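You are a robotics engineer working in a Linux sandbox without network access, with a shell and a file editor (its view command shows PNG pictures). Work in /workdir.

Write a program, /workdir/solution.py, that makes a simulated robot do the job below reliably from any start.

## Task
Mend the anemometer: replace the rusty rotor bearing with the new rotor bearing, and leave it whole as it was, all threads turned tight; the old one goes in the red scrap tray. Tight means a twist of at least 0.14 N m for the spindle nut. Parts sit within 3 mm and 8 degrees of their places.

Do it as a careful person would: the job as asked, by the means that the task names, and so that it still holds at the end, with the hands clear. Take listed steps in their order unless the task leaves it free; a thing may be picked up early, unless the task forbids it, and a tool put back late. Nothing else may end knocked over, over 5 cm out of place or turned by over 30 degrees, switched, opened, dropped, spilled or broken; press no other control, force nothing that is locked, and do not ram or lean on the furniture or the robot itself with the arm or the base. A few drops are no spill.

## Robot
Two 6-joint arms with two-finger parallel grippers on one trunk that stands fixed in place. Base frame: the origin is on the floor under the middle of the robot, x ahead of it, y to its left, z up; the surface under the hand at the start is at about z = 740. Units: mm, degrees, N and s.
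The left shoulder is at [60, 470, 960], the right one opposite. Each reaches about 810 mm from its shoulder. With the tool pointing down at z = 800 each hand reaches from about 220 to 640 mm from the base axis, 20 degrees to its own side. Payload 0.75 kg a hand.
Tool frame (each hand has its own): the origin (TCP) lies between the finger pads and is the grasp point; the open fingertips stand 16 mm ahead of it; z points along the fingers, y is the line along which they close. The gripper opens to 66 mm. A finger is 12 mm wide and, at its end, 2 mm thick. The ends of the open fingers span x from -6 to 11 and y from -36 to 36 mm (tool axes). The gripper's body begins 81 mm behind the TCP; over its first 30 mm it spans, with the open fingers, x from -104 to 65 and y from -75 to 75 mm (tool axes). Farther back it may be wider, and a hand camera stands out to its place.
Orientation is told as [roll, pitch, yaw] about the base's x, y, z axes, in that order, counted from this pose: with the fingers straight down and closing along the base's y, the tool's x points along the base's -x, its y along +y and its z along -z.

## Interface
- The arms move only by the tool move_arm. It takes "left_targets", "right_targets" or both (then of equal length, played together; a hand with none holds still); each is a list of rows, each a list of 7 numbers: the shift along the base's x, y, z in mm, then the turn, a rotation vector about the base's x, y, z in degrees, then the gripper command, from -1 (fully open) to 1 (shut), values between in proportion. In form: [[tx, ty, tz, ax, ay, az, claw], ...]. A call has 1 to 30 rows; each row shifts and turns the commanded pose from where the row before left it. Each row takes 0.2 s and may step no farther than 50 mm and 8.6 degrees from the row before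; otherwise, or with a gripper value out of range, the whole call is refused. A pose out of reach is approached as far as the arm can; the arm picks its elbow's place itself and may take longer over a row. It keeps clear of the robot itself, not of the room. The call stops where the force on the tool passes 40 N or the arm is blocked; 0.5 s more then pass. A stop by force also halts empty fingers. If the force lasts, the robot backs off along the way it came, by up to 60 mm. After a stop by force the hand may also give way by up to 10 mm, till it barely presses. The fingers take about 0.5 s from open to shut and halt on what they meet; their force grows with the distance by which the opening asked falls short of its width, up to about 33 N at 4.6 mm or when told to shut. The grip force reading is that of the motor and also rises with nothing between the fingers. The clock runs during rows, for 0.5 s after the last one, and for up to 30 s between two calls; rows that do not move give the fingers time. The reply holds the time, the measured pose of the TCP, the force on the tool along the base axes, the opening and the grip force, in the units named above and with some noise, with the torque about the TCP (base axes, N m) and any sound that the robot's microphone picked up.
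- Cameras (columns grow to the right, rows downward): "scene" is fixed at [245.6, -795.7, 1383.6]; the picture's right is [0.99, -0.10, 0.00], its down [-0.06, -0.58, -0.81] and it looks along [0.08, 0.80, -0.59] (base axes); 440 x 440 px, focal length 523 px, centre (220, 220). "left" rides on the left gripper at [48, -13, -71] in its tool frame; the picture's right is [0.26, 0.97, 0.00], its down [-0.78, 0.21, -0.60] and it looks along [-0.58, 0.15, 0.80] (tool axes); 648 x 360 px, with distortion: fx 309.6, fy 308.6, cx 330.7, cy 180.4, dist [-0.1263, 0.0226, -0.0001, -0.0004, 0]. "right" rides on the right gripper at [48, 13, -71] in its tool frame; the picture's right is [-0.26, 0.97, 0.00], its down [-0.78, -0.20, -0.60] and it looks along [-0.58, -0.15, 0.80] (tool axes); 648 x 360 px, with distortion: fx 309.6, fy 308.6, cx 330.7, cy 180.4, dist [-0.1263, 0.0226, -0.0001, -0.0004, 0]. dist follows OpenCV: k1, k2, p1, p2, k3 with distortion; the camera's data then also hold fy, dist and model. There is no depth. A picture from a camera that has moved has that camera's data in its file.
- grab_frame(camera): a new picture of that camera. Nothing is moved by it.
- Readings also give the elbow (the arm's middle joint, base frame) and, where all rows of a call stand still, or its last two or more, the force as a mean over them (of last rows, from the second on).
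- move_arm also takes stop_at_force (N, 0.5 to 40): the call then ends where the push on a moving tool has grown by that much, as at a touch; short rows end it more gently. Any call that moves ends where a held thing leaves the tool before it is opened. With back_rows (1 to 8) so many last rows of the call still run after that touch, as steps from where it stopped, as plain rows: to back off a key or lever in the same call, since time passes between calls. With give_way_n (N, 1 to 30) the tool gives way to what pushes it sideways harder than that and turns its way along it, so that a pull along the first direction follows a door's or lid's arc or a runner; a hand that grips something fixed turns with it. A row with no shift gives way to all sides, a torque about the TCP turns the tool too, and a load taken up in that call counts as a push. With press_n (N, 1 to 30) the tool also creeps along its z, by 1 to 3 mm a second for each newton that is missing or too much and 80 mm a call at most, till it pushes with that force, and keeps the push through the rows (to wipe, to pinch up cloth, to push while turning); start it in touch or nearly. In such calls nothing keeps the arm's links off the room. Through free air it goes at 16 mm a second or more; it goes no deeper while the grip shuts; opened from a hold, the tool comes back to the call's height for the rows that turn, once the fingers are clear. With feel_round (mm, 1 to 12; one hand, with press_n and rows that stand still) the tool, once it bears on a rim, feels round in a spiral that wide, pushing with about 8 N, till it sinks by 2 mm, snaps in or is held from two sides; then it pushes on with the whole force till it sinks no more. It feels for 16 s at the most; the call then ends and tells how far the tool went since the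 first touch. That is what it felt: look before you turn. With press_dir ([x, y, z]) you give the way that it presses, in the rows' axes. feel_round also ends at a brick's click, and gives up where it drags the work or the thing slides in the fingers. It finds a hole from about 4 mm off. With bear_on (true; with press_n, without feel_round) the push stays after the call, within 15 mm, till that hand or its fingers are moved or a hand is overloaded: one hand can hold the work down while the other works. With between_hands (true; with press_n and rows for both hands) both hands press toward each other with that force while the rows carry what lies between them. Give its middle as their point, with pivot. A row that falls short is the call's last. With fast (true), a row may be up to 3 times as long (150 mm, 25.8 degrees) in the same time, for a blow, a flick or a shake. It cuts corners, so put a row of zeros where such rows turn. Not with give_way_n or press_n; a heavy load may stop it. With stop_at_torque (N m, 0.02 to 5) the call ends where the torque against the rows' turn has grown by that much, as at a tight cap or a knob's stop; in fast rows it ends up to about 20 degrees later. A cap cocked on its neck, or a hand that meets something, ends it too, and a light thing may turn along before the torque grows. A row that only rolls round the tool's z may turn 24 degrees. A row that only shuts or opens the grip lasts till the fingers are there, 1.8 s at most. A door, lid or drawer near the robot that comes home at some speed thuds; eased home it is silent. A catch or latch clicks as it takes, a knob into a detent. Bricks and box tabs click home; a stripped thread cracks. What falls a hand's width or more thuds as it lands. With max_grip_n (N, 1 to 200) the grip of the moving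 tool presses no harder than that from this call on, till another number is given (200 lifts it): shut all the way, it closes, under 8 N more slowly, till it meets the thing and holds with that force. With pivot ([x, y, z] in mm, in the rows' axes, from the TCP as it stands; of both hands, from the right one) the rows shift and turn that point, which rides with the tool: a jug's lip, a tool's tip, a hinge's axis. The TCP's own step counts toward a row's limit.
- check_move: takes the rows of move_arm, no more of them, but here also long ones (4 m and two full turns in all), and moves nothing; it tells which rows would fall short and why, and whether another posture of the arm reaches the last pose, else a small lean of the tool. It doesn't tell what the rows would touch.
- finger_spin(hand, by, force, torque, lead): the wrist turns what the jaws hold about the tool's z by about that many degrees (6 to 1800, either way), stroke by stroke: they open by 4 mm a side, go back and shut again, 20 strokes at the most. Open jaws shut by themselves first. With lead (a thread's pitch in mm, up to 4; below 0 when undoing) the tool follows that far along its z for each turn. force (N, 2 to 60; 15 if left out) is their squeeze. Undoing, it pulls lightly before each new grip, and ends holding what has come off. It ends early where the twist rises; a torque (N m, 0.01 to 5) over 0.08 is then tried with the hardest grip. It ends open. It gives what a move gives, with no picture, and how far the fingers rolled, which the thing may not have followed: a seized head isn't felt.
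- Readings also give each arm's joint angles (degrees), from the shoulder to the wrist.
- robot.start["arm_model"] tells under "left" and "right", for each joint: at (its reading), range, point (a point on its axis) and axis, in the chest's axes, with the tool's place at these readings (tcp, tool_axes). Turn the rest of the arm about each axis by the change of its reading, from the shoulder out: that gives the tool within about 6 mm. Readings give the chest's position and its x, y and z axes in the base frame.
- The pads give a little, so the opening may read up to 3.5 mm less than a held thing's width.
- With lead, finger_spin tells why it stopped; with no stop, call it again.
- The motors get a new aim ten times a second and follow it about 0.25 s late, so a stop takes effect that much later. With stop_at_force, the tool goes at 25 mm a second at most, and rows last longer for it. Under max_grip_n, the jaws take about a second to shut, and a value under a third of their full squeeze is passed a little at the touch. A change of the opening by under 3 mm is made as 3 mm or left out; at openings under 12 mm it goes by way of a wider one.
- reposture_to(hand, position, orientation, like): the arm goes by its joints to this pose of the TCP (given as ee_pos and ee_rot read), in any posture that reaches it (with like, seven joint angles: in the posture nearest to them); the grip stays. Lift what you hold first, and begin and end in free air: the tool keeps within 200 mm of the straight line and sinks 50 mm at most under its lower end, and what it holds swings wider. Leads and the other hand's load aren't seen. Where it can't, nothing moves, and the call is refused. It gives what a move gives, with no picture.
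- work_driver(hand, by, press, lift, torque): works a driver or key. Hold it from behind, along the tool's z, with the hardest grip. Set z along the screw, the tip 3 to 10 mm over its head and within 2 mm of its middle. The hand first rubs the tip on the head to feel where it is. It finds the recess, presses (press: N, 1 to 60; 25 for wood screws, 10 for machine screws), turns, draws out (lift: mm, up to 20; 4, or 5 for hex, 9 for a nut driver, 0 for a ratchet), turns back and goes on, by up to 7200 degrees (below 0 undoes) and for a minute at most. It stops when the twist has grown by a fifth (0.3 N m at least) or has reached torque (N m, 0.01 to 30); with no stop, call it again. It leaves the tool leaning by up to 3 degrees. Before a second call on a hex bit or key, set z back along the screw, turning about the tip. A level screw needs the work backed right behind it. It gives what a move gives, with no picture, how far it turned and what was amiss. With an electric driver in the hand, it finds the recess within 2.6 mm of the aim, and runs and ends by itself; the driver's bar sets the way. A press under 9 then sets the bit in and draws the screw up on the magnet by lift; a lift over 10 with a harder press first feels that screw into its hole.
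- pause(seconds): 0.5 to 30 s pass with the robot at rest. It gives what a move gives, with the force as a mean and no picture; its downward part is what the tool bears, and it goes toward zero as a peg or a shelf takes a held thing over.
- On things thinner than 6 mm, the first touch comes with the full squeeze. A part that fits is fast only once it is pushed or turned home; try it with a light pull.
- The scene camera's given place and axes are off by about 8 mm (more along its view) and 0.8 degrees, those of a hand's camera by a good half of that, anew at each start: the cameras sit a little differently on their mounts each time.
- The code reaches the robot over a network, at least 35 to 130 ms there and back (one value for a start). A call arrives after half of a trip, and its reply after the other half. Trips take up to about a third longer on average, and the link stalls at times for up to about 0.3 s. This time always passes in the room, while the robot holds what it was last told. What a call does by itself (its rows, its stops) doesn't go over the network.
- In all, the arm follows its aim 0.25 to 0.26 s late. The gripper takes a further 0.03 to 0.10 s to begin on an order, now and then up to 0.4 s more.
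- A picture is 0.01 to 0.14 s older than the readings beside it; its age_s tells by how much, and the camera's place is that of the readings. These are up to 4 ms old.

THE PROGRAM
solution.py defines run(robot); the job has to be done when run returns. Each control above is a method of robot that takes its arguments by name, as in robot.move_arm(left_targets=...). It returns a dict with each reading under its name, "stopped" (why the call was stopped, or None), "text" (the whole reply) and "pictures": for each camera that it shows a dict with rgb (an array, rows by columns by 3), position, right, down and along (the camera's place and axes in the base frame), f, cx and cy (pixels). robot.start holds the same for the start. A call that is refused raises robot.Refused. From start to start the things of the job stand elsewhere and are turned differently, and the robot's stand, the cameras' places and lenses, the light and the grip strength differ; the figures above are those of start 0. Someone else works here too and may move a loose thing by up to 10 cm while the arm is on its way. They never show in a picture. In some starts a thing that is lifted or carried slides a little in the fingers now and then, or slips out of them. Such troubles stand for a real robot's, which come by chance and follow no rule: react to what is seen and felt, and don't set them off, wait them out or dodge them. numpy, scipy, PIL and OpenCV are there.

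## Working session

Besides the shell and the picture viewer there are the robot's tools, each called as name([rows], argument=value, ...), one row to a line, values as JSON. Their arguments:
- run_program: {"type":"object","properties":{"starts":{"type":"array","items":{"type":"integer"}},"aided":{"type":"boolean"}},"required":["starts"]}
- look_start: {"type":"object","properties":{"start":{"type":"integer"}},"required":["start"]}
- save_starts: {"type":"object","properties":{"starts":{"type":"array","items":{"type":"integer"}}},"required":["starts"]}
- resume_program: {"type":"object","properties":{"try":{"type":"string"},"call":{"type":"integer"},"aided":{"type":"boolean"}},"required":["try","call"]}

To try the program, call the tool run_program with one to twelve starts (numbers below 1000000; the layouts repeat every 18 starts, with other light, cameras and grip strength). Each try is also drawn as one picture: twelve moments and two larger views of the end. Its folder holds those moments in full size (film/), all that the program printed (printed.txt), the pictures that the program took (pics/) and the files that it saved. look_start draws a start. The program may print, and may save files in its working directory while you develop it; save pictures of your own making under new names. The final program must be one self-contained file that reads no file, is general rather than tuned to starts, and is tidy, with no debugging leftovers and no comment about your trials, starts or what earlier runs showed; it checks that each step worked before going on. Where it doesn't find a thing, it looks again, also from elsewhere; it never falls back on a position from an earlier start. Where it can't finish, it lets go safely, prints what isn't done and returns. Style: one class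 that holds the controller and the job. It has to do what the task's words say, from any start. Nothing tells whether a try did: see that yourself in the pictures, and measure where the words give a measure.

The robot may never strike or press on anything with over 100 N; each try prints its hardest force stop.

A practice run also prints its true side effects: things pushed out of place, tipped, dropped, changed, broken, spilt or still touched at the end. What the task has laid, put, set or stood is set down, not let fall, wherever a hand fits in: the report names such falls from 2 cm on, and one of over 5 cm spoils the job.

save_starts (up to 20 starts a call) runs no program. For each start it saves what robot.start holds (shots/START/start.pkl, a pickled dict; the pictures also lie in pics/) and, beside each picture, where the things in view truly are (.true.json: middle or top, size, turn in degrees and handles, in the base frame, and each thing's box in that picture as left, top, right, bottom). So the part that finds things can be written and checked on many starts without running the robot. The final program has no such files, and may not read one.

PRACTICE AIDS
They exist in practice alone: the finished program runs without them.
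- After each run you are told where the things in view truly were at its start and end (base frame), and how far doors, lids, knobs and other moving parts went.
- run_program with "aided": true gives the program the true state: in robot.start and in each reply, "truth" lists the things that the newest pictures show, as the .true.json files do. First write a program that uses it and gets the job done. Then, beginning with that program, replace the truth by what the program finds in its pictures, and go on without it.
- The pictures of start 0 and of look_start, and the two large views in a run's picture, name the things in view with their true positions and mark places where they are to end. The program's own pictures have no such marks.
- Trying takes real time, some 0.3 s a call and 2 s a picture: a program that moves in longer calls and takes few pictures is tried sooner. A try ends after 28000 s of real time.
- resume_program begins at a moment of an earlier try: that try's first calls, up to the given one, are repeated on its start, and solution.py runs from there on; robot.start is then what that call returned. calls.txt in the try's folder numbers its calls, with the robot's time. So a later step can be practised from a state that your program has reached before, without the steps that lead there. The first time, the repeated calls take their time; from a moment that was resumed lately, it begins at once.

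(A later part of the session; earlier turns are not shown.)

```bash
cd /workdir/dev; cat p4_job.py | head -520
```

```text
# ---------------------------------------------------------------------------------------------
# The controller and the job
# ---------------------------------------------------------------------------------------------

CRUISE_HEIGHT = 170
STAND_FRONT = 262
UNDER_ROTOR = 110
HANDY_POSTURES = np.array([[-180, -180, -180, -56, 22, -180], [180, 180, 180, 56, 180, 180]])
STROKE = 300
TIGHTENING_TORQUE = 0.22
WIDE_REACHES = (10, 8, 6, 4, 3, 2, 2)


class Mender:
    """Drives one arm through the repair while the other waits aside.

    A step that can be tried again raises InterruptedError; RuntimeError ends the job.
    """

    def __init__(self, robot):
        self.robot = robot
        self.reply = robot.start
        self.claws = {"left": -1.0, "right": -1.0}
        self.body = None
        self.stack = {name: frame(None, UP * PARTS[name].seat) for name in ("rusty bearing", "rotor", "cowl", "nut")}
        self.loose, self.missing, self.tumbled = {}, {}, set()
        self.held = self.grasp = None
        self.seated, self.scrapped = 0, False
        self.rotor_yaw = self.rising = self.sinking = 0.0
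        self.use("right")

    # -- readings -----------------------------------------------------------------------------

    def use(self, hand):
        """Work with this hand from now on; it is not calibrated yet."""
        start = self.robot.start
        self.hand = hand
        self.side = 1 if hand == "left" else -1
        self.chain = arm_chain(start, hand)
        self.shoulder = self.chain.points[1]
        self.errors = np.zeros(6)
        self.aim = self.read_pose(self.reply)
        self.given_mount = inverse(self.read_pose(start)) @ make_view(start["pictures"][hand]).pose
        self.mount = self.given_mount

    def read(self, name):
        return self.reply[f"{self.hand}_{name}"]

    def read_pose(self, reply):
        rotation = Rotation.from_euler("xyz", reply[self.hand + "_ee_rot"], degrees=True).as_matrix()
        return frame(rotation @ FINGERS_DOWN, reply[self.hand + "_ee_pos"])

    def joints(self):
        """The motors' angles, made finer by the reading of the tool's pose."""
        coarse = np.radians(self.read("joint angles"))[JOINTS]
        pose, jacobian = forward(self.chain, coarse)
        weights = np.r_[[10.0] * 3, [25 / DEG] * 3]
        rows = np.vstack([jacobian * weights[:, None], np.eye(6) * 5 / DEG])
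        miss = np.r_[offset(self.read_pose(self.reply), pose) * weights, np.zeros(6)]
        return coarse + np.linalg.lstsq(rows, miss, rcond=None)[0]

    def tool(self):
        """Where the tool truly is."""
        return forward(self.chain, self.joints() + self.errors)[0]

    def outward(self, place):
        return bearing_of(place - self.shoulder)

    def swing(self, pose):
        """How far the camera faces away from straight out."""
        return wrap(yaw_of(pose) + 180 - self.outward(pose[:3, 3]))

    def push(self):
        """How hard the tool presses down, beyond the joints' friction."""
        return self.read("force")[2] - self.sinking

    def pull(self):
        return self.rising - self.read("force")[2]

    # -- motion -------------------------------------------------------------------------------

    def call(self, name, **arguments):
        try:
            self.reply = getattr(self.robot, name)(**arguments)
        except self.robot.Refused as refusal:
            raise InterruptedError(f"the robot refused a move: {refusal}") from refusal
        return self.reply

    def play(self, steps, **options):
        """Send shifts and rotation vectors as rows; False if the robot stopped them."""
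        rows = [[*map(float, step[:3]), *map(float, np.degrees(step[3:])), self.claws[self.hand]] for step in steps]
        for first in range(0, len(rows), 30):
            reply = self.call("move_arm", **{self.hand + "_targets": rows[first:first + 30]}, **options)
            stopped = reply["stopped"] or "out of reach" in reply["text"]
            if "out of reach" in reply["text"]: L("OUT OF REACH", reply["text"].split("out of reach")[1][:150])
            for step in steps[first:first + 30]:
                self.aim = frame(turn(step[3:]) @ self.aim[:3, :3], self.aim[:3, 3] + step[:3])
            if stopped:
                self.aim = self.read_pose(self.reply)
            self.check_hold()
            if stopped:
                return False
        return True

    def check_hold(self):
        if self.held and self.read("gripper_width") < PARTS[self.held].width - 14:
            name = self.held
            self.lose(name)
            raise InterruptedError(f"the {name} slipped out of the fingers")

    def swing_to(self, goal):
        """Go by the joints, in free air; afterwards the commanded pose is known exactly."""
        joints = self.joints_for(goal)
        self.aim = forward(self.chain, joints)[0]
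        angles = Rotation.from_matrix(self.aim[:3, :3] @ FINGERS_DOWN).as_euler("xyz", degrees=True)
        self.call("reposture_to", hand=self.hand, position=self.aim[:3, 3].tolist(), orientation=angles.tolist(),
                  like=np.insert(np.degrees(joints), 2, 0).tolist())

    def roll(self, degrees, pace=20, rise=0.0, **options):
        """Turn the last joint; positive is anticlockwise from above."""
        count = int(np.ceil(abs(degrees) / pace))
        lift = self.steps_to(self.joints(), shifted(self.tool(), UP * rise), 50)[0][0]
        step = (lift + np.r_[0, 0, 0, -self.aim[:3, 2] * degrees * DEG]) / count
        return self.play([step] * count + [np.zeros(6)] * 2, **options)

    def set_opening(self, opening):
        claw = float(np.clip(1 - 2 * opening / FULL_OPENING, -1, 1))
        if claw != self.claws[self.hand]:
            self.claws[self.hand] = claw
            self.play([np.zeros(6)] * 3)

    def joints_for(self, goal):
        """The motors' angles at which the tool truly stands at the goal; None if out of reach."""
        near = np.radians([-self.side * self.outward(goal[:3, 3]), 25, 70, 0, 85, self.side * self.swing(goal)])
        joints, palm = solve_joints(self.chain, goal, near), apply(goal, [0, 0, -90])
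        if joints is None or palm[0] < STAND_FRONT and palm[2] < BOARD_HEIGHT + 200:
            return None
        low, high = np.degrees(self.chain.limits.T)
        low, high = np.maximum(low + [5, 3, 24, 5, 3, 5], HANDY_POSTURES[0]), np.minimum(high - 3, HANDY_POSTURES[1])
        angles = np.degrees(joints - self.errors)
        return joints - self.errors if ((angles > low) & (angles < high)).all() else None

    def within_reach(self, pose):
        """The pose, with the fingertips swung out or in as far as is needed to get there."""
        axis = spin(self.outward(pose[:3, 3])) @ [0, -DEG, 0]
        for lean in sorted(range(-45, 46, 3), key=abs):
            leaning = frame(turn(axis * lean) @ pose[:3, :3], pose[:3, 3])
            if self.joints_for(leaning) is not None:
                return leaning
        raise RuntimeError("a place is out of the arm's reach")

    def steps_to(self, joints, goal, pace):
        """Rows that take the tool straight to the goal, and the joints there."""
        start = forward(self.chain, joints + self.errors)[0]
        way = offset(goal, start)
        count = int(max(1, np.ceil(np.linalg.norm(way[:3]) / pace), np.ceil(np.linalg.norm(way[3:]) / (7 * DEG))))
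        steps = []
        for share in np.arange(1, count + 1) / count:
            pose = frame(turn(way[3:] * share) @ start[:3, :3], start[:3, 3] + way[:3] * share)
            solved = solve_joints(self.chain, pose, joints + self.errors)
            if solved is None:
                raise RuntimeError("a place is out of the arm's reach")
            aim = solved - self.errors
            steps.append(offset(forward(self.chain, aim)[0], forward(self.chain, joints)[0]))
            joints = aim
        return steps, joints

    def go(self, *goals, pace=25, rest=0, **options):
        """Move through the goals in straight lines."""
        joints, steps = self.joints(), []
        for goal in goals:
            more, joints = self.steps_to(joints, goal, pace)
            steps += more
        if not self.play(steps + [np.zeros(6)] * rest, **options):
            raise InterruptedError("the arm was stopped on its way")

    def aloft(self, pose):
        return shifted(pose, UP * max(0, self.body[2, 3] + CRUISE_HEIGHT - pose[2, 3]))

    def travel(self, goal):
        """Rise, cross over everything on the board and come down to the goal."""
        start = self.tool()
        way = offset(goal, start)
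        if np.linalg.norm(way[:2]) < 12 and np.linalg.norm(way[3:]) < 20 * DEG:
            return self.go(goal)
        ends = np.array([np.r_[self.aloft(pose)[:3, 3], self.swing(pose)] for pose in (start, goal)])
        count = int(max(np.linalg.norm(ends[1, :3] - ends[0, :3]) / 100, abs(ends[1, 3] - ends[0, 3]) / 60)) + 1
        crossing = [tool_pose(end[:3], self.outward(end[:3]) + end[3]) for end in np.linspace(*ends, count + 1)]
        return self.go(*map(self.within_reach, [self.aloft(start), *crossing, self.aloft(goal)]), goal)

    def miss(self, goal, point):
        """What a point of the tool lacks of its place in the goal, and the tool of its orientation."""
        pose = self.tool()
        return np.r_[apply(goal, point) - apply(pose, point), offset(goal, pose)[3:]]

    def trim(self, point, shift, rotation, rise=0.0):
        """A small move of a point of the tool.

        The shift is made by the elbow and the wrist alone, as the big joints stick and then jump.
        """
        pose, jacobian = forward(self.chain, self.joints() + self.errors)
        jacobian[:3] += np.cross(jacobian[3:].T, pose[:3, :3] @ point).T
        change = np.linalg.solve(jacobian, np.r_[UP * rise, rotation])
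        fine = np.linalg.solve(jacobian[:3, 2:5], shift)
        change[2:5] += fine / max(1, np.abs(fine).max() / (7 * DEG))
        joints = solve_joints(self.chain, self.aim, self.joints())
        joints = self.joints() if joints is None else joints
        step = offset(forward(self.chain, joints + change)[0], forward(self.chain, joints)[0])
        count = int(max(np.linalg.norm(step[:3]) / 6, np.linalg.norm(step[3:]) / (5 * DEG))) + 1
        if not self.play([step / count] * count + [np.zeros(6)]):
            raise InterruptedError("the arm met something")

    def settle(self, goal, point=np.zeros(3), across=1.0, height=2.0, tilt=1.0, tries=8):
        """Bring a point of the tool to its place in the goal against the joints' friction."""
        for _ in range(tries):
            miss = self.miss(goal, point)
            L("    settle", miss * U, np.array(self.read("force")))
            if self.push() > 8:
                miss[2] = max(miss[2], 0)
            if (np.hypot(*miss[:2]) < across and abs(miss[2]) < height and np.hypot(*miss[3:5]) < tilt * DEG
                    and abs(miss[5]) < 3 * DEG):
                return
            if np.linalg.norm(miss[:3]) > 20 or np.linalg.norm(miss[3:]) > 8 * DEG:
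                self.go(goal, rest=1)
            else:
                rotation = np.r_[beyond(miss[3:5], 0.7 * tilt * DEG), beyond(miss[5:], DEG)]
                self.trim(point, 0.85 * np.r_[miss[:2], beyond(miss[2:3], height / 3)], rotation)

    # -- what is where ------------------------------------------------------------------------

    def guided(self):
        """The pose of the part that the hand holds or pushes."""
        return self.tool() @ self.grasp

    def pose_of(self, name):
        if name == self.held:
            return self.guided()
        return self.body @ self.stack[name] if name in self.stack else self.loose[name]

    def height_of(self, name):
        """How far the part's underside is above the board."""
        return self.pose_of(name)[2, 3] - self.body[2, 3]

    def axis(self, height, yaw):
        """The pose of a part on the spindle."""
        return self.body @ frame(spin(yaw - yaw_of(self.body)), UP * height)

    def on_spindle(self, pose):
        x, y, z = apply(inverse(self.body), pose[:3, 3])
        return np.hypot(x, y) < 5 and z < SPINDLE_TOP - 1.8

    def put_in_stack(self, name, pose):
        self.loose.pop(name, None)
        self.missing.pop(name, None)
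        self.stack[name] = frame(spin(yaw_of(pose) - yaw_of(self.body)), UP * (pose[2, 3] - self.body[2, 3]))

    def lose(self, name):
        """Note that a thing is no longer where it was."""
        self.missing[name] = self.pose_of(name)[:3, 3]
        self.loose.pop(name, None)
        self.stack.pop(name, None)
        if name in PARTS:
            self.tumbled.add(name)
        if name == self.held:
            self.held = None

    def from_spindle(self, place):
        return np.linalg.norm((place - self.body[:3, 3])[:2])

    def assembly(self):
        """The body with the parts that are on it, in the body's frame."""
        return SHAPES["body"] + [solid for name, pose in self.stack.items() for solid in moved(SHAPES[name], pose)]

    def things(self, *names):
        return [(SHAPES[name], self.body if name == "body" else self.pose_of(name)) for name in names if name]

    def all_but(self, *names):
        """The shapes and poses of all other known things that are not in the hand."""
        return self.things(*(name for name in ("body", *self.stack, *self.loose) if name not in names))

    def obstacles(self, things):
        """Points on these things, and on slopes behind and beside the board, where other things may stand."""
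        (near, _), (far, end) = BOARD_CORNERS
        slopes = [[far + 20 + z / 2, y, z] for y in range(-500, 501, 20) for z in range(40, 301, 20)]
        slopes += [[x, side * (end + 20 + z / 2), z]
                   for x in range(near, far + 150, 20) for z in range(40, 301, 20) for side in (-1, 1)]
        return np.vstack([apply(self.body, slopes)] + [apply(pose, outline_of(shape)) for shape, pose in things])

    def on_board(self, points, margin=0):
        flat = apply(inverse(self.body), points)[..., :2]
        return bool(((flat > BOARD_CORNERS[0] + margin) & (flat < BOARD_CORNERS[1] - margin)).all())

    def ground_at(self, place, name=None):
        """The height and the stuff of what a thing at this place lies on."""
        level = self.body[2, 3]
        if name in ("tray", "rotor"):
            return level, "board"
        if "tray" in self.loose and (np.abs(apply(inverse(self.loose["tray"]), place)[:2]) < TRAY_INSIDE).all():
            return level + TRAY_FLOOR, "red"
        if np.abs(apply(inverse(self.body), place)[:2]).max() < PLATE_EDGE:
            return level + PLATE_TOP, "plate"
        return level - (0 if self.on_board(place) else BOARD_THICKNESS), "board"

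    # -- looking ------------------------------------------------------------------------------

    def look(self):
        """A picture from the working hand, with the camera's true pose and the fingers hidden."""
        self.call("pause", seconds=0.5)
        self.check_hold()
        view = make_view(self.robot.grab_frame(camera=self.hand)["pictures"][self.hand])
        view.joints, view.opening = self.joints(), self.read("gripper_width")
        return self.placed(view)

    def placed(self, view):
        view.tool = forward(self.chain, view.joints + self.errors)[0]
        view.pose = view.tool @ self.mount
        view.hidden[:] = 0
        for side in (-1, 1):
            hide(view, apply(view.tool, np.vstack(finger_lines(view.opening, side, 70))), 5)
        return view

    def see_rotor(self, view, wide=False):
        """Bring the yaw of the rotor on the spindle up to date."""
        view = without(view, *self.things(*(name for name in self.stack if name != "rotor")))
        pose, prior = self.pose_of("rotor"), beliefs(1, [0.5, 0.5, 10])
        found = fit(view, SHAPES["rotor"], pose, prior)
        if wide or found.match < 0.7:
            turned = [pose @ frame(spin(yaw)) for yaw in range(-60, 60, 4)]
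            found = search(view, SHAPES["rotor"], turned, 1, 3, prior, 3)
        if found is not None:
            self.stack["rotor"][:3, :3] = spin(yaw_of(inverse(self.body) @ found.pose))

    def see_body(self, view, tilt=0.4):
        """Bring the body's pose up to date; False if the picture does not show it."""
        view, expected = without(view, *self.things(self.held)), upright(self.body)
        prior = beliefs(4, [tilt, tilt, 3])
        if "rotor" in self.stack:
            self.see_rotor(view)
        found = fit(view, self.assembly(), expected, prior)
        if found.match < 0.7:
            lifted = [shifted(expected, UP * lift) for lift in ((0, 5, 10) if tilt > 1 else (0,))]
            found = search(view, self.assembly(), lifted, 24, 2, prior, 3) or found
        L("  body", found.match, found.shown, offset(found.pose, expected) * U)
        if found.match > 0.6:
            self.body = found.pose
        return found.match > 0.6

    def see_held(self, view):
        """Bring the held part's pose in the fingers up to date; False if the picture does not show it."""
        shape, guess = SHAPES[self.held], view.tool @ self.grasp
        prior = beliefs([4, 0.5, 4], [0.6, 6, 5])
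        found = fit(view, shape, guess, prior)
        if found.match < 0.75:
            guesses = [guess @ twist([0, 0, z, 0, tilt * DEG, 0]) for z in range(-12, 13, 3) for tilt in (-20, 0, 20)]
            other = search(view, shape, guesses, 9, 1.5, prior, 4)
            found = other if other is not None and other.match > found.match else found
        L("  held", self.held, found.match, found.shown, offset(inverse(guess) @ found.pose, np.eye(4)) * U, (inverse(view.tool) @ found.pose)[:3, 3])
        if found.match > 0.5:
            self.grasp = inverse(view.tool) @ found.pose
        return found.match > 0.5

    def see_on_spindle(self, view, name):
        """Look for a part anywhere along the spindle; True if it is there."""
        yaws = [yaw_of(self.pose_of(name))] if name in self.stack else range(0, 120, 10) if name == "rotor" else [0]
        poses = [self.axis(height, yaw) for height in range(PARTS[name].seat, SPINDLE_TOP, 3) for yaw in yaws]
        found = search(view, SHAPES[name], poses, 2, 1, beliefs([1, 1, 6], [4, 4, 10]), 4)
        L("  on spindle", name, found and (round(found.match, 2), round(found.shown, 2), offset(found.pose, self.body) * U))
        if found is None or not self.on_spindle(found.pose):
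            return False
        self.put_in_stack(name, found.pose)
        return True

    def fit_loose(self, view, name, poses, radius):
        """The best fit, if any, of a loose thing within the radius of these resting poses."""
        shape, axes = SHAPES[name], np.kron(np.eye(2), poses[0][:3, :3])
        prior = axes.T @ beliefs([8, 8, 1.5], [3, 3, 10] if 25 < tilt_of(poses[0]) < 155 else [1, 1, 10]) @ axes
        found = search(view, shape, poses, radius, 2 if radius < 20 else 6 if is_large(shape) else 3, prior, 6)
        if found is None or not self.on_board(found.pose[:3, 3], -30):
            return []
        found.merit -= 0.02 * abs(lowest(shape, found.pose) - lowest(shape, poses[0]))
        L("  loose", name, radius, view.ground, "%.2f %.2f %s tilt %.0f to %.0f" % (found.merit, found.shown, apply(inverse(self.body), middle_of(name, found.pose)), tilt_of(found.pose), bearing_of(found.pose[:3, 2])))
        return [found]

    def fit_any_way(self, view, name, place, radius, ground):
        """The fits of a loose thing round this place on this ground; one that has tumbled may lie any way up."""
        (level, view.ground), fits = ground, []
        for tilt in sorted(PARTS[name].tilts, key=lambda tilt: tilt % 180) if name in self.tumbled else (0,):
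            if radius < 20 or all(found.merit < 0.75 for found in fits):
                fits += self.fit_loose(view, name, resting_poses(name, tilt, [*place[:2], level]), radius)
        return fits

    def note_best(self, name, fits):
        if fits:
            self.loose[name] = max(fits, key=lambda found: found.merit).pose
            self.missing.pop(name, None)
        return bool(fits)

    def see_loose(self, view, name, middle, radius):
        """Search round the middle for a loose thing; True if it is there."""
        view = without(view, *self.things(self.held), *self.all_but(name))
        fits = self.fit_any_way(view, name, middle, radius, (self.body[2, 3], "board"))
        if name in self.tumbled and name != "rotor":
            for _, pose in self.things("body", "tray" in self.loose and "tray"):
                fits += self.fit_any_way(view, name, pose[:3, 3], 40, self.ground_at(pose[:3, 3]))
        if self.note_best(name, fits):
            place = middle_of(name, self.loose[name])
            fits += self.fit_any_way(view, name, place, 14, self.ground_at(place, name))
        return self.note_best(name, fits)

    def see_again(self, view, name):
        """Bring a loose thing's pose up to date; False if it is not in its place any more.

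        Which way up a part lies is judged anew only from above, where its ends cannot be mistaken.
        """
        clear, place = without(view, *self.things(self.held), *self.all_but(name)), middle_of(name, self.loose[name])
        level, clear.ground = ground = self.ground_at(place, name)
        fits = self.fit_loose(clear, name, settled_poses(name, self.loose[name], level), 14)
        for found in fits:
            found.merit += 0.05
        if name in self.tumbled and unit(view.pose[:3, 3] - place)[2] > 0.7:
            fits += self.fit_any_way(clear, name, place, 14, ground)
        if self.note_best(name, fits):
            return True
        if name in PARTS and tilt_of(self.loose[name]) > 25 or not self.see_loose(view, name, place, 120):
            self.lose(name)
        return False

    def lookouts(self, near):
        """Poses from which the camera covers the board, the nearest to this place first."""
        for swing, across in ((0, (130, -50)), (70, (250, 130, 10, -110)), (-70, (250, 130, 10, -110))):
            targets = [apply(self.body, [x, self.side * y, 0]) for x in (-130, -40, 50) for y in across]
            for target in sorted(targets, key=lambda target: np.linalg.norm(target - near)):
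                yaw = yaw_of(self.body) + swing
                pose = tool_pose(target + spin(yaw) @ [-40, 0, 215], yaw)
                if np.linalg.norm((pose[:3, 3] - self.shoulder)[:2]) < 600 and abs(self.swing(pose)) < 140:
                    yield target, self.within_reach(pose)

    def survey(self):
        """Search the spindle and the board for the things that are missing; True if all are found."""
        for name, place in list(self.missing.items()):
            if self.from_spindle(place) < 40:
                self.travel(self.viewpoint(0, 175, 10))
                view = self.look()
                self.see_body(view)
                self.see_on_spindle(view, name)
        for target, pose in self.lookouts(next(iter(self.missing.values()), self.body[:3, 3])):
            if not self.missing:
                break
            self.travel(pose)
            view = self.look()
            if "rotor" in self.stack:
                self.see_rotor(view)
            for name in list(self.missing):
                self.see_loose(view, name, target, 280)
        return not self.missing

    # -- finding the anemometer and calibrating on it -----------------------------------------

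    def step_aside(self):
        self.go(tool_pose([280, 380 * self.side, 1080], 0))

    def overviews(self):
        """Pictures of the table: the scene camera's first, then those of each hand."""
        yield make_view(self.robot.grab_frame(camera="scene")["pictures"]["scene"])
        yield make_view(self.robot.start["pictures"]["scene"])
        for hand in ("right", "left"):
            self.use(hand)
            for x, y in ((330, 130), (420, 150), (250, 150), (330, 330), (440, 330)):
                self.go(tool_pose([x, y * self.side, 1020], 0))
                view = self.look()
                self.step_aside()
                yield view

    def mast(self):
        """The assembly without the rotor's arms and cups, whose yaw may be any."""
        return SHAPES["body"] + [solid for name, pose in self.stack.items()
                                 for solid in moved(SHAPES[name][:1] if name != "nut" else SHAPES[name], pose)] \
            + moved(SHAPES["cowl"][1:2], self.stack["cowl"])

    def find_anemometer(self):
        """Find it roughly, and choose the hand on its side."""
        for hand in ("left", "right"):
            self.use(hand)
            self.step_aside()
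        poses = [frame(spin(yaw), [420, y, BOARD_HEIGHT]) for y in (-320, 0, 320) for yaw in range(-45, 45, 15)]
        for view in self.overviews():
            found = search(view, self.mast(), poses, 160, 7, beliefs([15, 15, 5], [3, 3, 10]), 8)
            if found is not None:
                place = np.r_[found.pose[:2, 3], BOARD_HEIGHT]
                self.body = frame(spin(bearing_of(place) + wrap(yaw_of(found.pose) - bearing_of(place), 90)), place)
                L("found", found.merit, place, yaw_of(self.body))
                return self.use("left" if place[1] > 0 else "right")
        raise RuntimeError("cannot find the anemometer")

    def fit_fingers(self, view):
        """The tool's pose in the camera's frame, from the outline of the fingers."""
        view = SimpleNamespace(**{**vars(view), "hidden": np.zeros_like(view.hidden)})
        edges, prior = finger_edges(view.opening), beliefs(6, 0.6)
        guesses = likely_poses(view, edges, [shifted(view.tool, UP * z) for z in range(-12, 13, 3)], 12, 1.0, 2)
        best = max((fit(view, edges, pose, prior, expected=view.tool) for pose in guesses), key=lambda f: f.match)
        best.pose = inverse(view.pose) @ best.pose
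        return best

    def adjust(self, sightings, fingers):
        """Find the joints' errors, the camera's mount and the body's pose that explain the sightings."""
        body, mount = self.body, self.given_mount

        def weighed(seen, pose):
            scale = np.linalg.cholesky(seen.information + beliefs(50, 30)).T
            return scale @ offset(inverse(seen.pose) @ pose, np.eye(4))

        def misses(x):
            camera, thing = mount @ twist(x[6:12]), body @ twist(x[12:])
            rows = [weighed(seen, inverse(forward(self.chain, seen.joints + x[:6])[0] @ camera) @ thing)
                    for seen in sightings]
            rows += [weighed(seen, inverse(camera)) for seen in fingers]
            lean = thing[:2, 2] / (0.1 * DEG)
            return np.r_[np.concatenate(rows) / 2, x[:12] / spread[:12], lean]

        spread = np.r_[0.01 * DEG, [2 * DEG] * 5, [5] * 3, [0.6 * DEG] * 3, [20] * 3, [3 * DEG] * 3]
```

```bash
cd /workdir/dev; sed -n 520,1121p p4_job.py
```

```text
        spread = np.r_[0.01 * DEG, [2 * DEG] * 5, [5] * 3, [0.6 * DEG] * 3, [20] * 3, [3 * DEG] * 3]
        start = np.r_[self.errors, offset(inverse(mount) @ self.mount, np.eye(4)), np.zeros(6)]
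        x = least_squares(misses, start, x_scale=spread, loss="soft_l1", f_scale=2, max_nfev=30).x
        self.errors, self.mount, self.body = x[:6], mount @ twist(x[6:12]), body @ twist(x[12:])
        L("cal res", misses(x).std())

    def viewpoint(self, swing, height, back):
        """A reachable pose from which the camera faces the anemometer."""
        yaw = self.outward(self.body[:3, 3]) + swing
        place = self.body[:3, 3] + spin(yaw) @ [-back, 0, height]
        for nearer in range(0, 81, 10):
            pose = tool_pose(place + nearer * unit((self.shoulder - place) * [1, 1, 0]), yaw)
            if self.joints_for(pose) is not None:
                return pose
        return self.within_reach(pose)

    def calibrate(self):
        """Look at the anemometer from several sides and learn the arm's errors from it."""
        sightings, fingers = [], []
        self.swing_to(self.viewpoint(0, 230, 90))
        for place in ((0, 230, 90), (-45, 210, 60), (-70, 180, 10), (-15, 175, 15), (0, 190, 150), (45, 200, 70),
                      (70, 180, 15), (20, 175, 40), (-30, 220, 110), (30, 220, 110), (-90, 190, 50), (90, 190, 50)):
            swing, height, back = place
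            self.go(self.viewpoint(swing, height if sightings else max(height, 220), back))
            view = self.look()
            seen = self.fit_fingers(view)
            if seen.match > 0.75:
                fingers.append(seen)
                if not sightings:
                    self.mount = inverse(seen.pose)
                    view = self.placed(view)
            shape, radius = (self.assembly(), 36 if len(sightings) < 3 else 10) if sightings else (self.mast(), 80)
            found = search(view, shape, [self.body], radius, 3, beliefs(15, 5), 2, WIDE_REACHES)
            L("cal", swing, seen.match, found and (round(found.match, 2), round(found.shown, 2), offset(found.pose, self.body) * U))
            if found is not None:
                sightings.append(SimpleNamespace(pose=inverse(view.pose) @ found.pose, joints=view.joints,
                                                 information=found.information))
                self.adjust(sightings, fingers)
                self.see_rotor(self.placed(view), wide=len(sightings) == 1)
            if len(sightings) == 8:
                break
        if len(sightings) < 5 or not fingers:
            raise RuntimeError("cannot see the anemometer well enough")
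        self.rotor_yaw = yaw_of(self.stack["rotor"])
        L("res", np.degrees(self.errors), offset(inverse(self.given_mount) @ self.mount, np.eye(4)) * U, self.body[:3, 3], "rotor", self.rotor_yaw)

    def feel_friction(self):
        """Learn what the force reads while the tool rises and sinks freely over the anemometer."""
        self.travel(self.viewpoint(0, 155, 0))
        readings = []
        for rise in (4, 4, 4, 4, -4, -4, -4, -4):
            self.go(shifted(self.tool(), UP * rise), pace=4, rest=1)
            readings.append(self.read("force")[2])
        self.rising, self.sinking = np.mean(readings[1:4]), np.mean(readings[5:])
        L("friction", np.array(readings))

    # -- taking and setting down --------------------------------------------------------------

    def grips(self, name, pose, swing):
        """The ways to take a part, each with its cost: first those that let the hand set it upright."""
        yaws, leans = self.outward(pose[:3, 3]) + np.arange(-135, 136, 15), LEANS
        if name == "rotor":
            yaws, leans = yaw_of(pose) + np.array([60, 180, 300]), (0, 8, 16, -8, -16)
        elif 25 < tilt_of(pose) < 155:
            yaws = bearing_of(pose[:3, 2]) + np.array([0, 180])
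        grips = []
        for yaw, lean in product(yaws, (0,) if name in self.stack else leans):
            grip = grip_pose(name, pose, yaw, lean)
            cost = 0.3 * abs(lean) + 0.03 * abs(self.swing(grip) - swing)
            if name != "rusty bearing":
                ways = ways_down(name, grasp_of(name, grip, pose))
                cost += min(abs(way.tilt) + 0.5 * way.fall + max(0, abs(way.lean) - 32) / 3 for way in ways)
            grips.append((cost, grip))
        return sorted(grips, key=lambda entry: entry[0])

    def clearance(self, name, grip, points, least):
        """The hand's distance from the points on its way to the grip and back; None if too small or out of reach."""
        clearance = np.inf
        for back, rise in product((0, 38), range(0, 121, 30)):
            pose = shifted(backed(grip, back), UP * rise)
            clearance = min(clearance, hand_clearance(pose, PARTS[name].width + 14, points))
            if clearance < least:
                return None
        near = grip, backed(grip, 20), shifted(grip, UP * 45)
        return clearance if all(self.joints_for(pose) is not None for pose in near) else None

    def plan_grip(self, name, swing=0.0):
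        """The best grip that is within reach and clear of other things; None if there is none."""
        pose = self.pose_of(name)
        points = self.obstacles(self.things(*self.loose) if name in self.stack else self.all_but(name))
        middle = middle_of(name, pose)
        above = points[points[:, 2] > middle[2] + 40] - middle
        if np.hypot(*above[:, :2].T).min() < PARTS[name].width / 2 + 2:
            return None
        best, least = None, np.inf
        for cost, grip in self.grips(name, pose, swing):
            if cost > least:
                break
            clearance = self.clearance(name, grip, points, 0.5)
            if clearance is not None and cost + max(0, 12 - clearance) < least:
                best, least = grip, cost + max(0, 12 - clearance)
        L("  grip", name, "cost", least, best is not None and (round(self.swing(best)), "lean", round(upright_lean(inverse(best)))))
        return best

    def approach(self, name):
        """Hover near the part and see where it is now; gives the grip."""
        grip = self.plan_grip(name)
        for _ in range(4):
            if grip is None:
                break
            self.travel(self.within_reach(backed(grip, 38)))
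            self.set_opening(PARTS[name].width + 14)
            view = self.look()
            seen = self.see_body(view) if name in self.stack else self.see_again(view, name)
            if name in self.missing:
                raise InterruptedError(f"the {name} is no longer in its place")
            planned, grip = grip, self.plan_grip(name, self.swing(grip))
            if seen and grip is not None and np.linalg.norm(offset(grip, planned)[3:]) < 20 * DEG:
                return grip
        raise InterruptedError(f"the {name} cannot be got at")

    def close_on(self, name):
        """Shut the fingers on the part that stands between them."""
        self.set_opening(0)
        if abs(self.read("gripper_width") - PARTS[name].width) > 4:
            self.lose(name)
            raise InterruptedError(f"the fingers did not close on the {name}")
        self.grasp = grasp_of(name, self.tool(), self.pose_of(name))
        self.stack.pop(name, None)
        self.loose.pop(name, None)
        self.held = name

    def take(self, name):
        grip = self.approach(name)
        self.go(backed(grip, 20), backed(grip, 4), pace=10)
        self.settle(grip)
        self.close_on(name)

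    def nudge(self, goal, rise, slack):
        """Move the guided part up or down a little, and toward the goal's axis where it is off by over the slack."""
        miss = offset(goal, self.guided())
        L("    nudge", rise, "h", self.guided()[2, 3] - self.body[2, 3], "miss", miss[[0, 1, 3, 4]] * [1, 1, 57, 57], "F", np.array(self.read("force")))
        shift = np.clip(0.8 * beyond(miss[:2], slack), -6, 6)
        rotation = np.r_[beyond(miss[3:5], 1.5 * DEG), beyond(miss[5:], DEG) * (self.held == "rotor")]
        self.trim(self.grasp[:3, 3], np.r_[shift, 0], np.clip(0.7 * rotation, -3 * DEG, 3 * DEG), rise)

    def lower(self, goal, force, slack):
        """Lower the guided part along the goal's axis till it is pushed back with this force; gives the height left."""
        for _ in range(50):
            left = self.guided()[2, 3] - goal[2, 3]
            if self.push() > force or left < -3:
                break
            self.nudge(goal, -np.clip(left / 2, 2.5, 5), slack)
        L("  lowered", left, self.push())
        return left

    def ease_off(self):
        """Take the pressure off the guided part."""
        place = self.guided()
        for _ in range(16):
            if self.push() < 2:
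                break
            self.nudge(place, np.clip(self.push() / 3, 2, 5), 0.7)

    def let_go(self):
        self.ease_off()
        name, self.held = self.held, None
        if self.on_spindle(self.guided()):
            self.put_in_stack(name, self.guided())
        else:
            self.loose[name] = self.guided()
        self.set_opening(PARTS[name].width + 12)

    def rise(self, height):
        self.go(self.within_reach(shifted(self.tool(), UP * height)), pace=12)

    def free_places(self, name, settings, things, gap, farthest, step):
        """The settings, each turned outward, on spots of the board that keep this gap to the things; handiest first."""
        outline = outline_of(SHAPES[name], 10)
        tree = cKDTree(np.vstack([apply(pose, outline_of(shape) * scale)[:, :2]
                                  for shape, pose in things for scale in (1, 0.6, 0.2)]))
        spots = apply(self.body, [[x, y, 0] for x in range(-160, 101, step) for y in range(-320, 321, step)
                                  if np.hypot(x, y) > UNDER_ROTOR + 10])
        reach = np.linalg.norm((spots - self.shoulder)[:, :2], axis=1)
        free = (reach > 290) & (reach < farthest) & (tree.query(spots[:, :2])[0] > gap + 14)
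        order = np.argsort(np.linalg.norm(spots - self.body[:3, 3], axis=1) + np.abs(reach - 440))
        for spot, setting in product(spots[order[free[order]]], settings):
            pose = frame(spin(self.outward(spot)), spot) @ setting
            placed = apply(pose, outline)
            if self.on_board(placed, 0 if name == "rotor" else 25) and tree.query(placed[:, :2])[0].min() > gap:
                yield pose

    def find_room(self, name, grasp, lean, next_lean, reserved):
        """A pose on the board where the hand can put the part down at one lean and take it again at the next."""
        aslant = max(abs(lean), abs(next_lean)) > 20
        swings = sorted(range(-140, 141, 20) if aslant else range(-60, 61, 20), key=abs)
        settings = [setting_pose(name, grasp, np.zeros(3), swing, lean) for swing in swings]
        things = self.all_but(name)
        points = self.obstacles(things)
        for gap, farthest, least in ((20, 580, 7),) if aslant else ((40, 530, 15), (28, 560, 12), (15, 580, 7)):
            for pose in self.free_places(name, settings, things + reserved, gap, farthest, 20 if aslant else 10):
                tool = pose @ inverse(grasp)
                if all(self.clearance(name, grip, points, least) is not None
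                       and self.joints_for(shifted(grip, [-15, 0, 0])) is not None
                       for grip in (tool, grip_pose(name, pose, yaw_of(tool) + 180, next_lean))):
                    return pose
        return None

    def plan_parking(self, name, grasp, reserved):
        """Where and how to put a part down, so that it stands or can be stood up with the next grip."""
        for way in ways_down(name, grasp):
            for next_lean in -np.sign(way.tilt) * np.array([40, 32, 0]) if way.tilt else (0,):
                pose = self.find_room(name, grasp, way.lean, next_lean, reserved)
                if pose is not None:
                    return pose
        raise RuntimeError(f"there is no room to put the {name} down")

    def plan_scrapping(self):
        """The middle of the tray, with the fingers opening along its length if the arm can reach that."""
        tray = self.loose["tray"]
        place, outward = tray[:3, 3] + UP * TRAY_FLOOR, self.outward(tray[:3, 3])
        lengthwise = outward + wrap(yaw_of(tray) + 90 - outward, 180)
        for yaw, lean in [(lengthwise, 0)] + [(outward, lean) for lean in (0, 8, 16, 24, -8, -16, -24)]:
            pose = setting_pose(self.held, self.grasp, place, yaw, lean)
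            if all(self.joints_for(shifted(pose, UP * z) @ inverse(self.grasp)) is not None for z in (0, 45)):
                return pose
        raise RuntimeError("the tray is out of reach")

    def is_bare(self, view, name, pose):
        """Whether the picture shows nothing but board where the part is to stand."""
        middle = middle_of(name, pose)[:2]
        outline = apply(pose, outline_of(SHAPES[name], 3))[:, :2] - middle
        points = middle + np.vstack([outline + margin * unit(outline) for margin in (-10, 0, 12, 25)])
        pixels = pixels_of(view, np.c_[points, np.full(len(points), self.body[2, 3])])
        tones = sample(view.tones, pixels)[in_sight(without(view, *self.things(name), *self.all_but()), pixels)]
        return len(tones) < 10 or (np.abs(tones - np.median(tones, axis=0)) > (45, 25)).any(1).mean() < 0.03

    def plan_place(self):
        """Where the held part is to go; room is kept for the rotor while that has yet to come off."""
        if self.held == "rusty bearing":
            return self.plan_scrapping()
        reserved = []
        if "rotor" in self.stack and self.seated < 2:
            grasp = inverse(grip_pose("rotor", np.eye(4), 180))
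            reserved = [(SHAPES["rotor"], self.plan_parking("rotor", grasp, []))]
        return self.plan_parking(self.held, self.grasp, reserved)

    def choose_place(self):
        """Hover over a place for the held part, and see that it is still fit for it."""
        name = self.held
        for attempt in range(4):
            if name == "rusty bearing" and "tray" in self.missing and not self.survey():
                raise RuntimeError("cannot find the tray")
            place = self.plan_place()
            tool = shifted(place, UP * 120) @ inverse(self.grasp)
            self.travel(self.within_reach(tool_pose(tool[:3, 3], yaw_of(tool) + 180)))
            view = self.look()
            self.see_held(view)
            if name == "rusty bearing":
                if self.see_again(view, "tray"):
                    return self.plan_scrapping()
            elif attempt or self.is_bare(view, name, place):
                return place
            else:
                L("NOT BARE")
                self.missing = {other: self.loose.pop(other)[:3, 3] for other in list(self.loose)}
                self.survey()
        raise InterruptedError("the tray cannot be made out")

    def set_down(self):
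        """Put the rusty bearing into the tray or another part onto the board, and see that it stays there."""
< truncated lines 272-285 >
...d(self.tool(), 45)), pace=12)
        self.scrapped = self.scrapped or name == "rusty bearing"
        self.see_again(self.look(), name)
        tr(self, name.split()[0])

    # -- taking apart -------------------------------------------------------------------------

    def body_lift(self, level):
        """How far the body has been dragged up from this level."""
        view, body = self.look(), self.body
        self.see_held(view)
        if self.see_body(view) or self.see_body(view, tilt=3):
            lift = self.body[2, 3] - level
        else:
            lift = 5.0 if self.pull() > 5 else 0.0
        self.body = body
        return lift

    def draw_off(self):
        """Lift the held part off the spindle; one that sits tight is twisted to and fro meanwhile."""
        name = self.held
        view = self.look()
        self.see_held(view)
        self.see_body(view)
        self.body = upright(self.body)
        level, axis = self.body[2, 3], self.axis(0, yaw_of(self.guided()))
        tight, lift, next_look = False, 0.0, self.height_of(name) + 3
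        for _ in range(90):
            height = self.height_of(name)
            if height > SPINDLE_TOP + 8 + lift and lift < 4 and self.pull() < 6:
                return
            if tight and height < SPINDLE_TOP - 3 + lift:
                way = -150 if self.swing(self.tool()) > 0 else 150
                rise = np.clip(6 - 2 * lift - max(0, self.pull() - 3) / 2, -2, 6)
                self.roll(way, 22, rise / 2)
                self.roll(-way, 22, rise / 2)
                L("    twist", rise, "h", self.height_of(name), "F", np.array(self.read("force")), np.array(self.read("torque")))
                if np.linalg.norm(offset(axis, self.guided())[:2]) > 2.5:
                    self.nudge(axis, 0, 1.0)
            else:
                self.nudge(axis, 3 if height < PARTS[name].seat + 8 else 5, 1.0)
            if tight or self.pull() > 3.5 or self.height_of(name) > next_look:
                lift, next_look = self.body_lift(level), self.height_of(name) + 14
                tight = tight or lift > 1.5 or self.pull() > 5
                L("  lift", lift, "pull", self.pull(), "tight", tight)
                if lift > 4:
                    self.nudge(axis, 2 - lift, 1.0)
                elif tight and self.on_spindle(self.guided()) and not self.sits_well():
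                    raise InterruptedError(f"the {name} has slid in the fingers")
        raise RuntimeError(f"the {name} does not come off the spindle")

    def sits_well(self):
        """Whether the held part is still deep enough between the pads, and in their middle."""
        x, _, z = self.grasp[:3, 3]
        return -1.5 < x < 6 and z < FINGERTIP + PARTS[self.held].fingertips + 6

    def grip_nut(self, swing):
        """Wind the open hand round to this swing and take the nut."""
        self.roll(swing - self.swing(self.tool()), 22)
        self.settle(grip_pose("nut", self.pose_of("nut"), yaw_of(self.tool()) + 180) @ frame(None, [0.6, 0, 0]))
        self.close_on("nut")

    def release_nut(self, height):
        self.held, self.stack["nut"] = None, frame(None, UP * height)
        self.set_opening(PARTS["nut"].width + 12)

    def unscrew(self):
        """Turn the nut stroke by stroke till it can be lifted."""
        seat = PARTS["nut"].seat
        self.go(shifted(self.approach("nut"), UP * 6), pace=10)
        for _ in range(16):
            height = self.height_of("nut")
            self.grip_nut(-STROKE / 2)
            before = self.tool()[2, 3]
            self.roll(STROKE, 16)
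            height = min(height + THREAD_PITCH * STROKE / 360, seat + THREAD_LENGTH)
            L("  stroke", height, "rose", self.tool()[2, 3] - before, np.array(self.read("force")), np.array(self.read("torque")))
            if height > seat + THREAD_LENGTH - 0.3 and self.nut_lifts(before):
                return
            self.release_nut(height)
        raise RuntimeError("the nut does not come off")

    def nut_lifts(self, start):
        """Pull lightly; if the body comes along, lower it again."""
        level, axis = self.body[2, 3], self.axis(0, yaw_of(self.pose_of("nut")))
        for _ in range(8):
            if self.tool()[2, 3] > start + 4.5 or self.pull() > 6:
                break
            self.nudge(axis, 2.5, 2.0)
        lift = self.body_lift(level)
        L("  nut lifts", self.tool()[2, 3] - start, "lift", lift, "pull", self.pull())
        if self.tool()[2, 3] - start - lift > 3 and lift < 2 and self.pull() < 6:
            return True
        for _ in range(10):
            if self.pull() < 0 and self.tool()[2, 3] < start + 2:
                break
            self.nudge(axis, -2.5, 2.0)
        return False

    def remove(self, name):
        """Take the topmost part off the spindle and put it away."""
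        self.seated = min(self.seated, ASSEMBLY.index(name) if name in ASSEMBLY else 0)
        if name == "nut":
            self.unscrew()
        else:
            self.take(name)
        self.draw_off()
        self.set_down()

    # -- putting together ---------------------------------------------------------------------

    def yaw_on_spindle(self, name):
        """The rotor goes back as it stood; the nut starts with the hand wound back for a stroke."""
        straight = self.outward(self.body[:3, 3]) + 180
        if name == "rotor":
            return straight + wrap(yaw_of(self.body) + self.rotor_yaw - straight, 120)
        return straight + (STROKE / 2 - 5 if name == "nut" else 0)

    def line_up(self, yaw, aside):
        """Bring the held part's bore to just above the spindle's tip; gives the axis to go down along."""
        name = self.held
        self.travel(self.axis(SPINDLE_TOP + 24, yaw) @ inverse(self.grasp))
        self.settle(self.axis(SPINDLE_TOP + 20, yaw) @ inverse(self.grasp), self.grasp[:3, 3], 2.0, 5.0)
        view = self.look()
        if not self.see_held(view) or abs(upright_lean(self.grasp)) > 25:
            raise InterruptedError(f"the {name} does not sit well in the fingers")
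        if not self.see_body(view):
            raise InterruptedError("the spindle cannot be made out")
        self.body = upright(self.body)
        axis = shifted(self.axis(0, yaw), aside)
        for _ in range(20):
            gap, miss = self.height_of(name) - SPINDLE_TOP, offset(axis, self.guided())
            lined_up = np.hypot(*miss[:2]) < 0.7 and np.hypot(*miss[3:5]) < 2 * DEG
            if self.push() > 4 or gap < 1 or gap < 5 and lined_up:
                break
            self.nudge(axis, -4 if gap > 9 else -2 if gap > 5 else 0, 0.0)
        tr(self, name.split()[0], "body")
        return axis

    def thread_on(self):
        """Slide the held part onto the spindle as far as it goes with a light push."""
        name = self.held
        yaw = self.yaw_on_spindle(name)
        depth = PARTS[name].seat + (THREAD_LENGTH - 2 if name == "nut" else 0)
        for attempt in range(8):
            axis = self.line_up(yaw, spin(140 * attempt) @ [1.2 * (attempt > 1), 0, 0])
            self.lower(shifted(axis, UP * max(depth, SPINDLE_TOP - 10)), 4, 0.4)
            self.see_held(self.look())
            if self.on_spindle(self.guided()):
                if name != "nut":
                    self.lower(self.axis(depth, yaw), 7, 0.5)
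                return
            L("MISSED THE SPINDLE", offset(self.guided(), axis) * U)
            self.ease_off()
            self.rise(20)
        raise RuntimeError(f"the {name} does not go onto the spindle")

    def press_home(self, name):
        """Push a part down onto its seat with the fingertips, one on each side of the spindle."""
        part, yaw = PARTS[name], yaw_of(self.tool())
        self.grasp = frame(np.diag([1.0, -1.0, -1.0]), [3, 0, FINGERTIP + part.height])
        above = self.axis(self.height_of(name) + 10, yaw) @ inverse(self.grasp)
        self.go(above, pace=10)
        self.settle(above, self.grasp[:3, 3], 1.5, 4.0, 1.5)
        self.set_opening(17)
        self.lower(self.axis(part.seat + 4.5, yaw), 32, 0.7)
        left = self.lower(self.axis(part.seat, yaw), min(self.push() + 4, 28), 0.7)
        self.stack[name][2, 3] = part.seat + max(left, 0)
        self.ease_off()
        self.set_opening(part.width + 14)

    def gap_under(self, name):
        """Look at a part on the spindle from above; gives how far it is from its seat."""
        self.travel(grip_pose(name, self.axis(self.height_of(name) + 40, 0), yaw_of(self.tool()) + 180))
        view = self.look()
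        self.see_body(view)
        if not self.see_on_spindle(view, name):
            self.lose(name)
            raise InterruptedError(f"the {name} cannot be seen on the spindle")
        return self.height_of(name) - PARTS[name].seat

    def screw_down(self):
        """Turn the nut stroke by stroke till it resists, and then slowly till it is tight."""
        seat, snug = PARTS["nut"].seat, False
        if not self.held:
            self.go(shifted(self.approach("nut"), UP * 6), pace=10)
        for _ in range(14):
            if not self.held:
                self.grip_nut(60 if snug else STROKE / 2 - 5)
            height, before = self.height_of("nut"), self.swing(self.tool())
            if snug:
                resisted = not self.roll(-100, 4, stop_at_torque=TIGHTENING_TORQUE)
            else:
                resisted = not self.roll(-STROKE, 12, stop_at_torque=0.12)
            turned = (before - self.swing(self.tool()) + 20) % 360 - 20
            L("  stroke", height, turned, resisted, self.reply["stopped"], np.array(self.read("force")), np.array(self.read("torque")))
            self.ease_off()
            self.release_nut(max(seat, height - THREAD_PITCH * turned / 360))
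            if snug and resisted:
                return
            snug = resisted
        raise InterruptedError("the nut does not get tight")

    def rotor_turn(self):
        """How far the rotor on the spindle has to be turned to stand as it did."""
        return wrap(self.rotor_yaw - yaw_of(self.stack["rotor"]), 120)

    def install(self, name):
        """Put a part on the spindle and see that it sits on its seat; one taken aslant is first stood up."""
        if name not in self.stack:
            self.take(name)
            self.rise(40)
            if abs(upright_lean(self.grasp)) > 12:
                return self.set_down()
            self.thread_on()
        if name == "nut":
            self.screw_down()
        elif self.held:
            self.let_go()
        if name != "nut" and self.gap_under(name) > 1.5:
            self.press_home(name)
        if name == "rotor" and abs(self.rotor_turn()) > 4:
            L("ALIGN", self.rotor_turn())
            self.take(name)
            self.roll(wrap(self.rotor_yaw + yaw_of(self.body) - yaw_of(self.guided()), 120), 5)
            self.let_go()
        if self.gap_under(name) > 1.8:
            raise InterruptedError(f"the {name} does not reach its seat")
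        self.stack[name][2, 3] = PARTS[name].seat
        self.seated += 1
        mark(self, "on_" + name.split()[0])

    # -- the job ------------------------------------------------------------------------------

    def is_astray(self, name):
        """Whether a loose part has to be moved before the work can go on."""
        if name == "rusty bearing":
            return not self.scrapped
        return self.from_spindle(self.loose[name][:3, 3]) < UNDER_ROTOR

    def uncover(self, trouble):
        """Take off the next part that may hide another or bar the way to it."""
        covers = [name for name in ASSEMBLY[1:] if name in self.stack]
        if not covers:
            raise RuntimeError(trouble)
        self.remove(covers[-1])

    def step(self):
        """Do what the state of the work calls for next."""
        if self.held:
            return self.set_down()
        if self.missing and not self.survey():
            return self.uncover("cannot find the " + " and the ".join(self.missing))
        if "rotor" in self.loose and tilt_of(self.loose["rotor"]) > 90:
            raise RuntimeError("the rotor lies upside down")
        for name in [name for name in PARTS if name in self.loose and self.is_astray(name)]:
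            if self.plan_grip(name) is None:
                return self.uncover(f"cannot get at the {name}")
            self.take(name)
            self.rise(40)
            return self.set_down()
        if self.seated > 1 and "nut" not in self.stack and abs(self.rotor_turn()) > 7:
            self.seated = 1
        top = max(self.stack, key=lambda name: PARTS[name].seat, default=None)
        if top is not None and top not in ASSEMBLY[:self.seated + 1] or "rusty bearing" in self.stack:
            self.remove(top)
            return mark(self, "off_" + top.split()[0])
        return self.install(ASSEMBLY[self.seated])

    def get_clear(self):
        """Leave a part that is on the spindle there, and rise from where the hand was stopped."""
        if self.held and self.on_spindle(self.guided()):
            self.let_go()
        if not self.held:
            self.set_opening(max(self.read("gripper_width"), 48))
        self.rise(40)

    def work(self):
        setbacks, upset = 0, False
        for _ in range(60):
            try:
                if upset:
                    self.get_clear()
                upset = False
                if self.seated == len(ASSEMBLY):
                    return self.rise(60)
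                self.step()
            except InterruptedError as setback:
                L("SETBACK", setback)
                tr(self, "nut", "cowl", "rotor")
                setbacks, upset = setbacks + 1, True
                if setbacks > 20:
                    raise
        raise RuntimeError("the work makes no headway")

    def give_up(self, trouble):
        """Put down what is held, get clear and tell what is left undone."""
        L("GIVE UP", traceback.format_exc())
        for action in (self.get_clear, lambda: self.held and self.set_down(), lambda: self.rise(60)):
            with suppress(InterruptedError, RuntimeError):
                if self.body is not None:
                    action()
        undone = [f"the {name} is not fitted" for name in ASSEMBLY[self.seated:]]
        undone += [] if self.scrapped else ["the rusty bearing is not in the tray"]
        print(f"Stopped because {trouble}. Not done: {'; '.join(undone)}.")

    def mend(self):
        try:
            self.find_anemometer()
            self.calibrate()
            self.feel_friction()
            self.missing = {name: apply(self.body, [-130, self.side * 130, 0]) for name in ("tray", "new bearing")}
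            self.survey()
            mark(self, "ready")
            self.work()
            print("The anemometer has its new bearing, the nut is tight and the rusty bearing is in the tray.")
        except (InterruptedError, RuntimeError) as trouble:
            self.give_up(trouble)
```

resume_program(try="040_start1", call=587, aided=true)

```text
start 1: the program ran to its end; ended at 1126 s after 221 calls; force stops 0; side effects: none; picture: runs/041_start1/film.png
truly, at the start (base frame, mm): new rotor bearing middle [289.0, -200.0, 757.0], turned -101.0 degrees; cup rotor middle [397.0, -79.0, 836.0], turned -90.0 degrees; rain cowl middle [400.0, -60.0, 853.0], turned -90.0 degrees; spindle nut middle [400.0, -60.0, 870.0], turned -90.0 degrees; rusty rotor bearing middle [400.0, -60.0, 819.0], turned -90.0 degrees; red scrap tray inside top [440.0, -320.0, 754.0], turned -90.0 degrees; anemometer body middle [400.0, -60.0, 811.0], turned -90.0 degrees; anemometer kit board middle [370.0, -60.0, 749.0], turned -90.0 degrees; scrap tray middle [440.0, -320.0, 764.0], turned -90.0 degrees; anemometer leaflet middle [666.0, -52.0, 873.0], turned -85.0 degrees
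truly, at the end (base frame, mm): cup rotor middle [397.0, -78.0, 836.0], turned -89.0 degrees; rain cowl middle [400.0, -60.0, 853.0], turned -148.0 degrees; spindle nut middle [400.0, -60.0, 870.0], turned -105.0 degrees; anemometer body middle [400.0, -60.0, 811.0], turned -91.0 degrees; anemometer kit board middle [370.0, -60.0, 749.0], turned -90.0 degrees; anemometer leaflet middle [666.0, -52.0, 873.0], turned -85.0 degrees; scrap tray middle [440.0, -320.0, 764.0], turned -90.0 degrees; orange t-shirt middle [583.0, 463.0, 784.0], its own corners (two of the hem, then the upper outer ends) [[574.0, 557.0, 744.0], [602.0, 453.0, 742.0], [454.0, 544.0, 752.0], [642.0, 532.0, 741.0]], the middle of its top edge [550.0, 353.0, 744.0], 12% lying open
```

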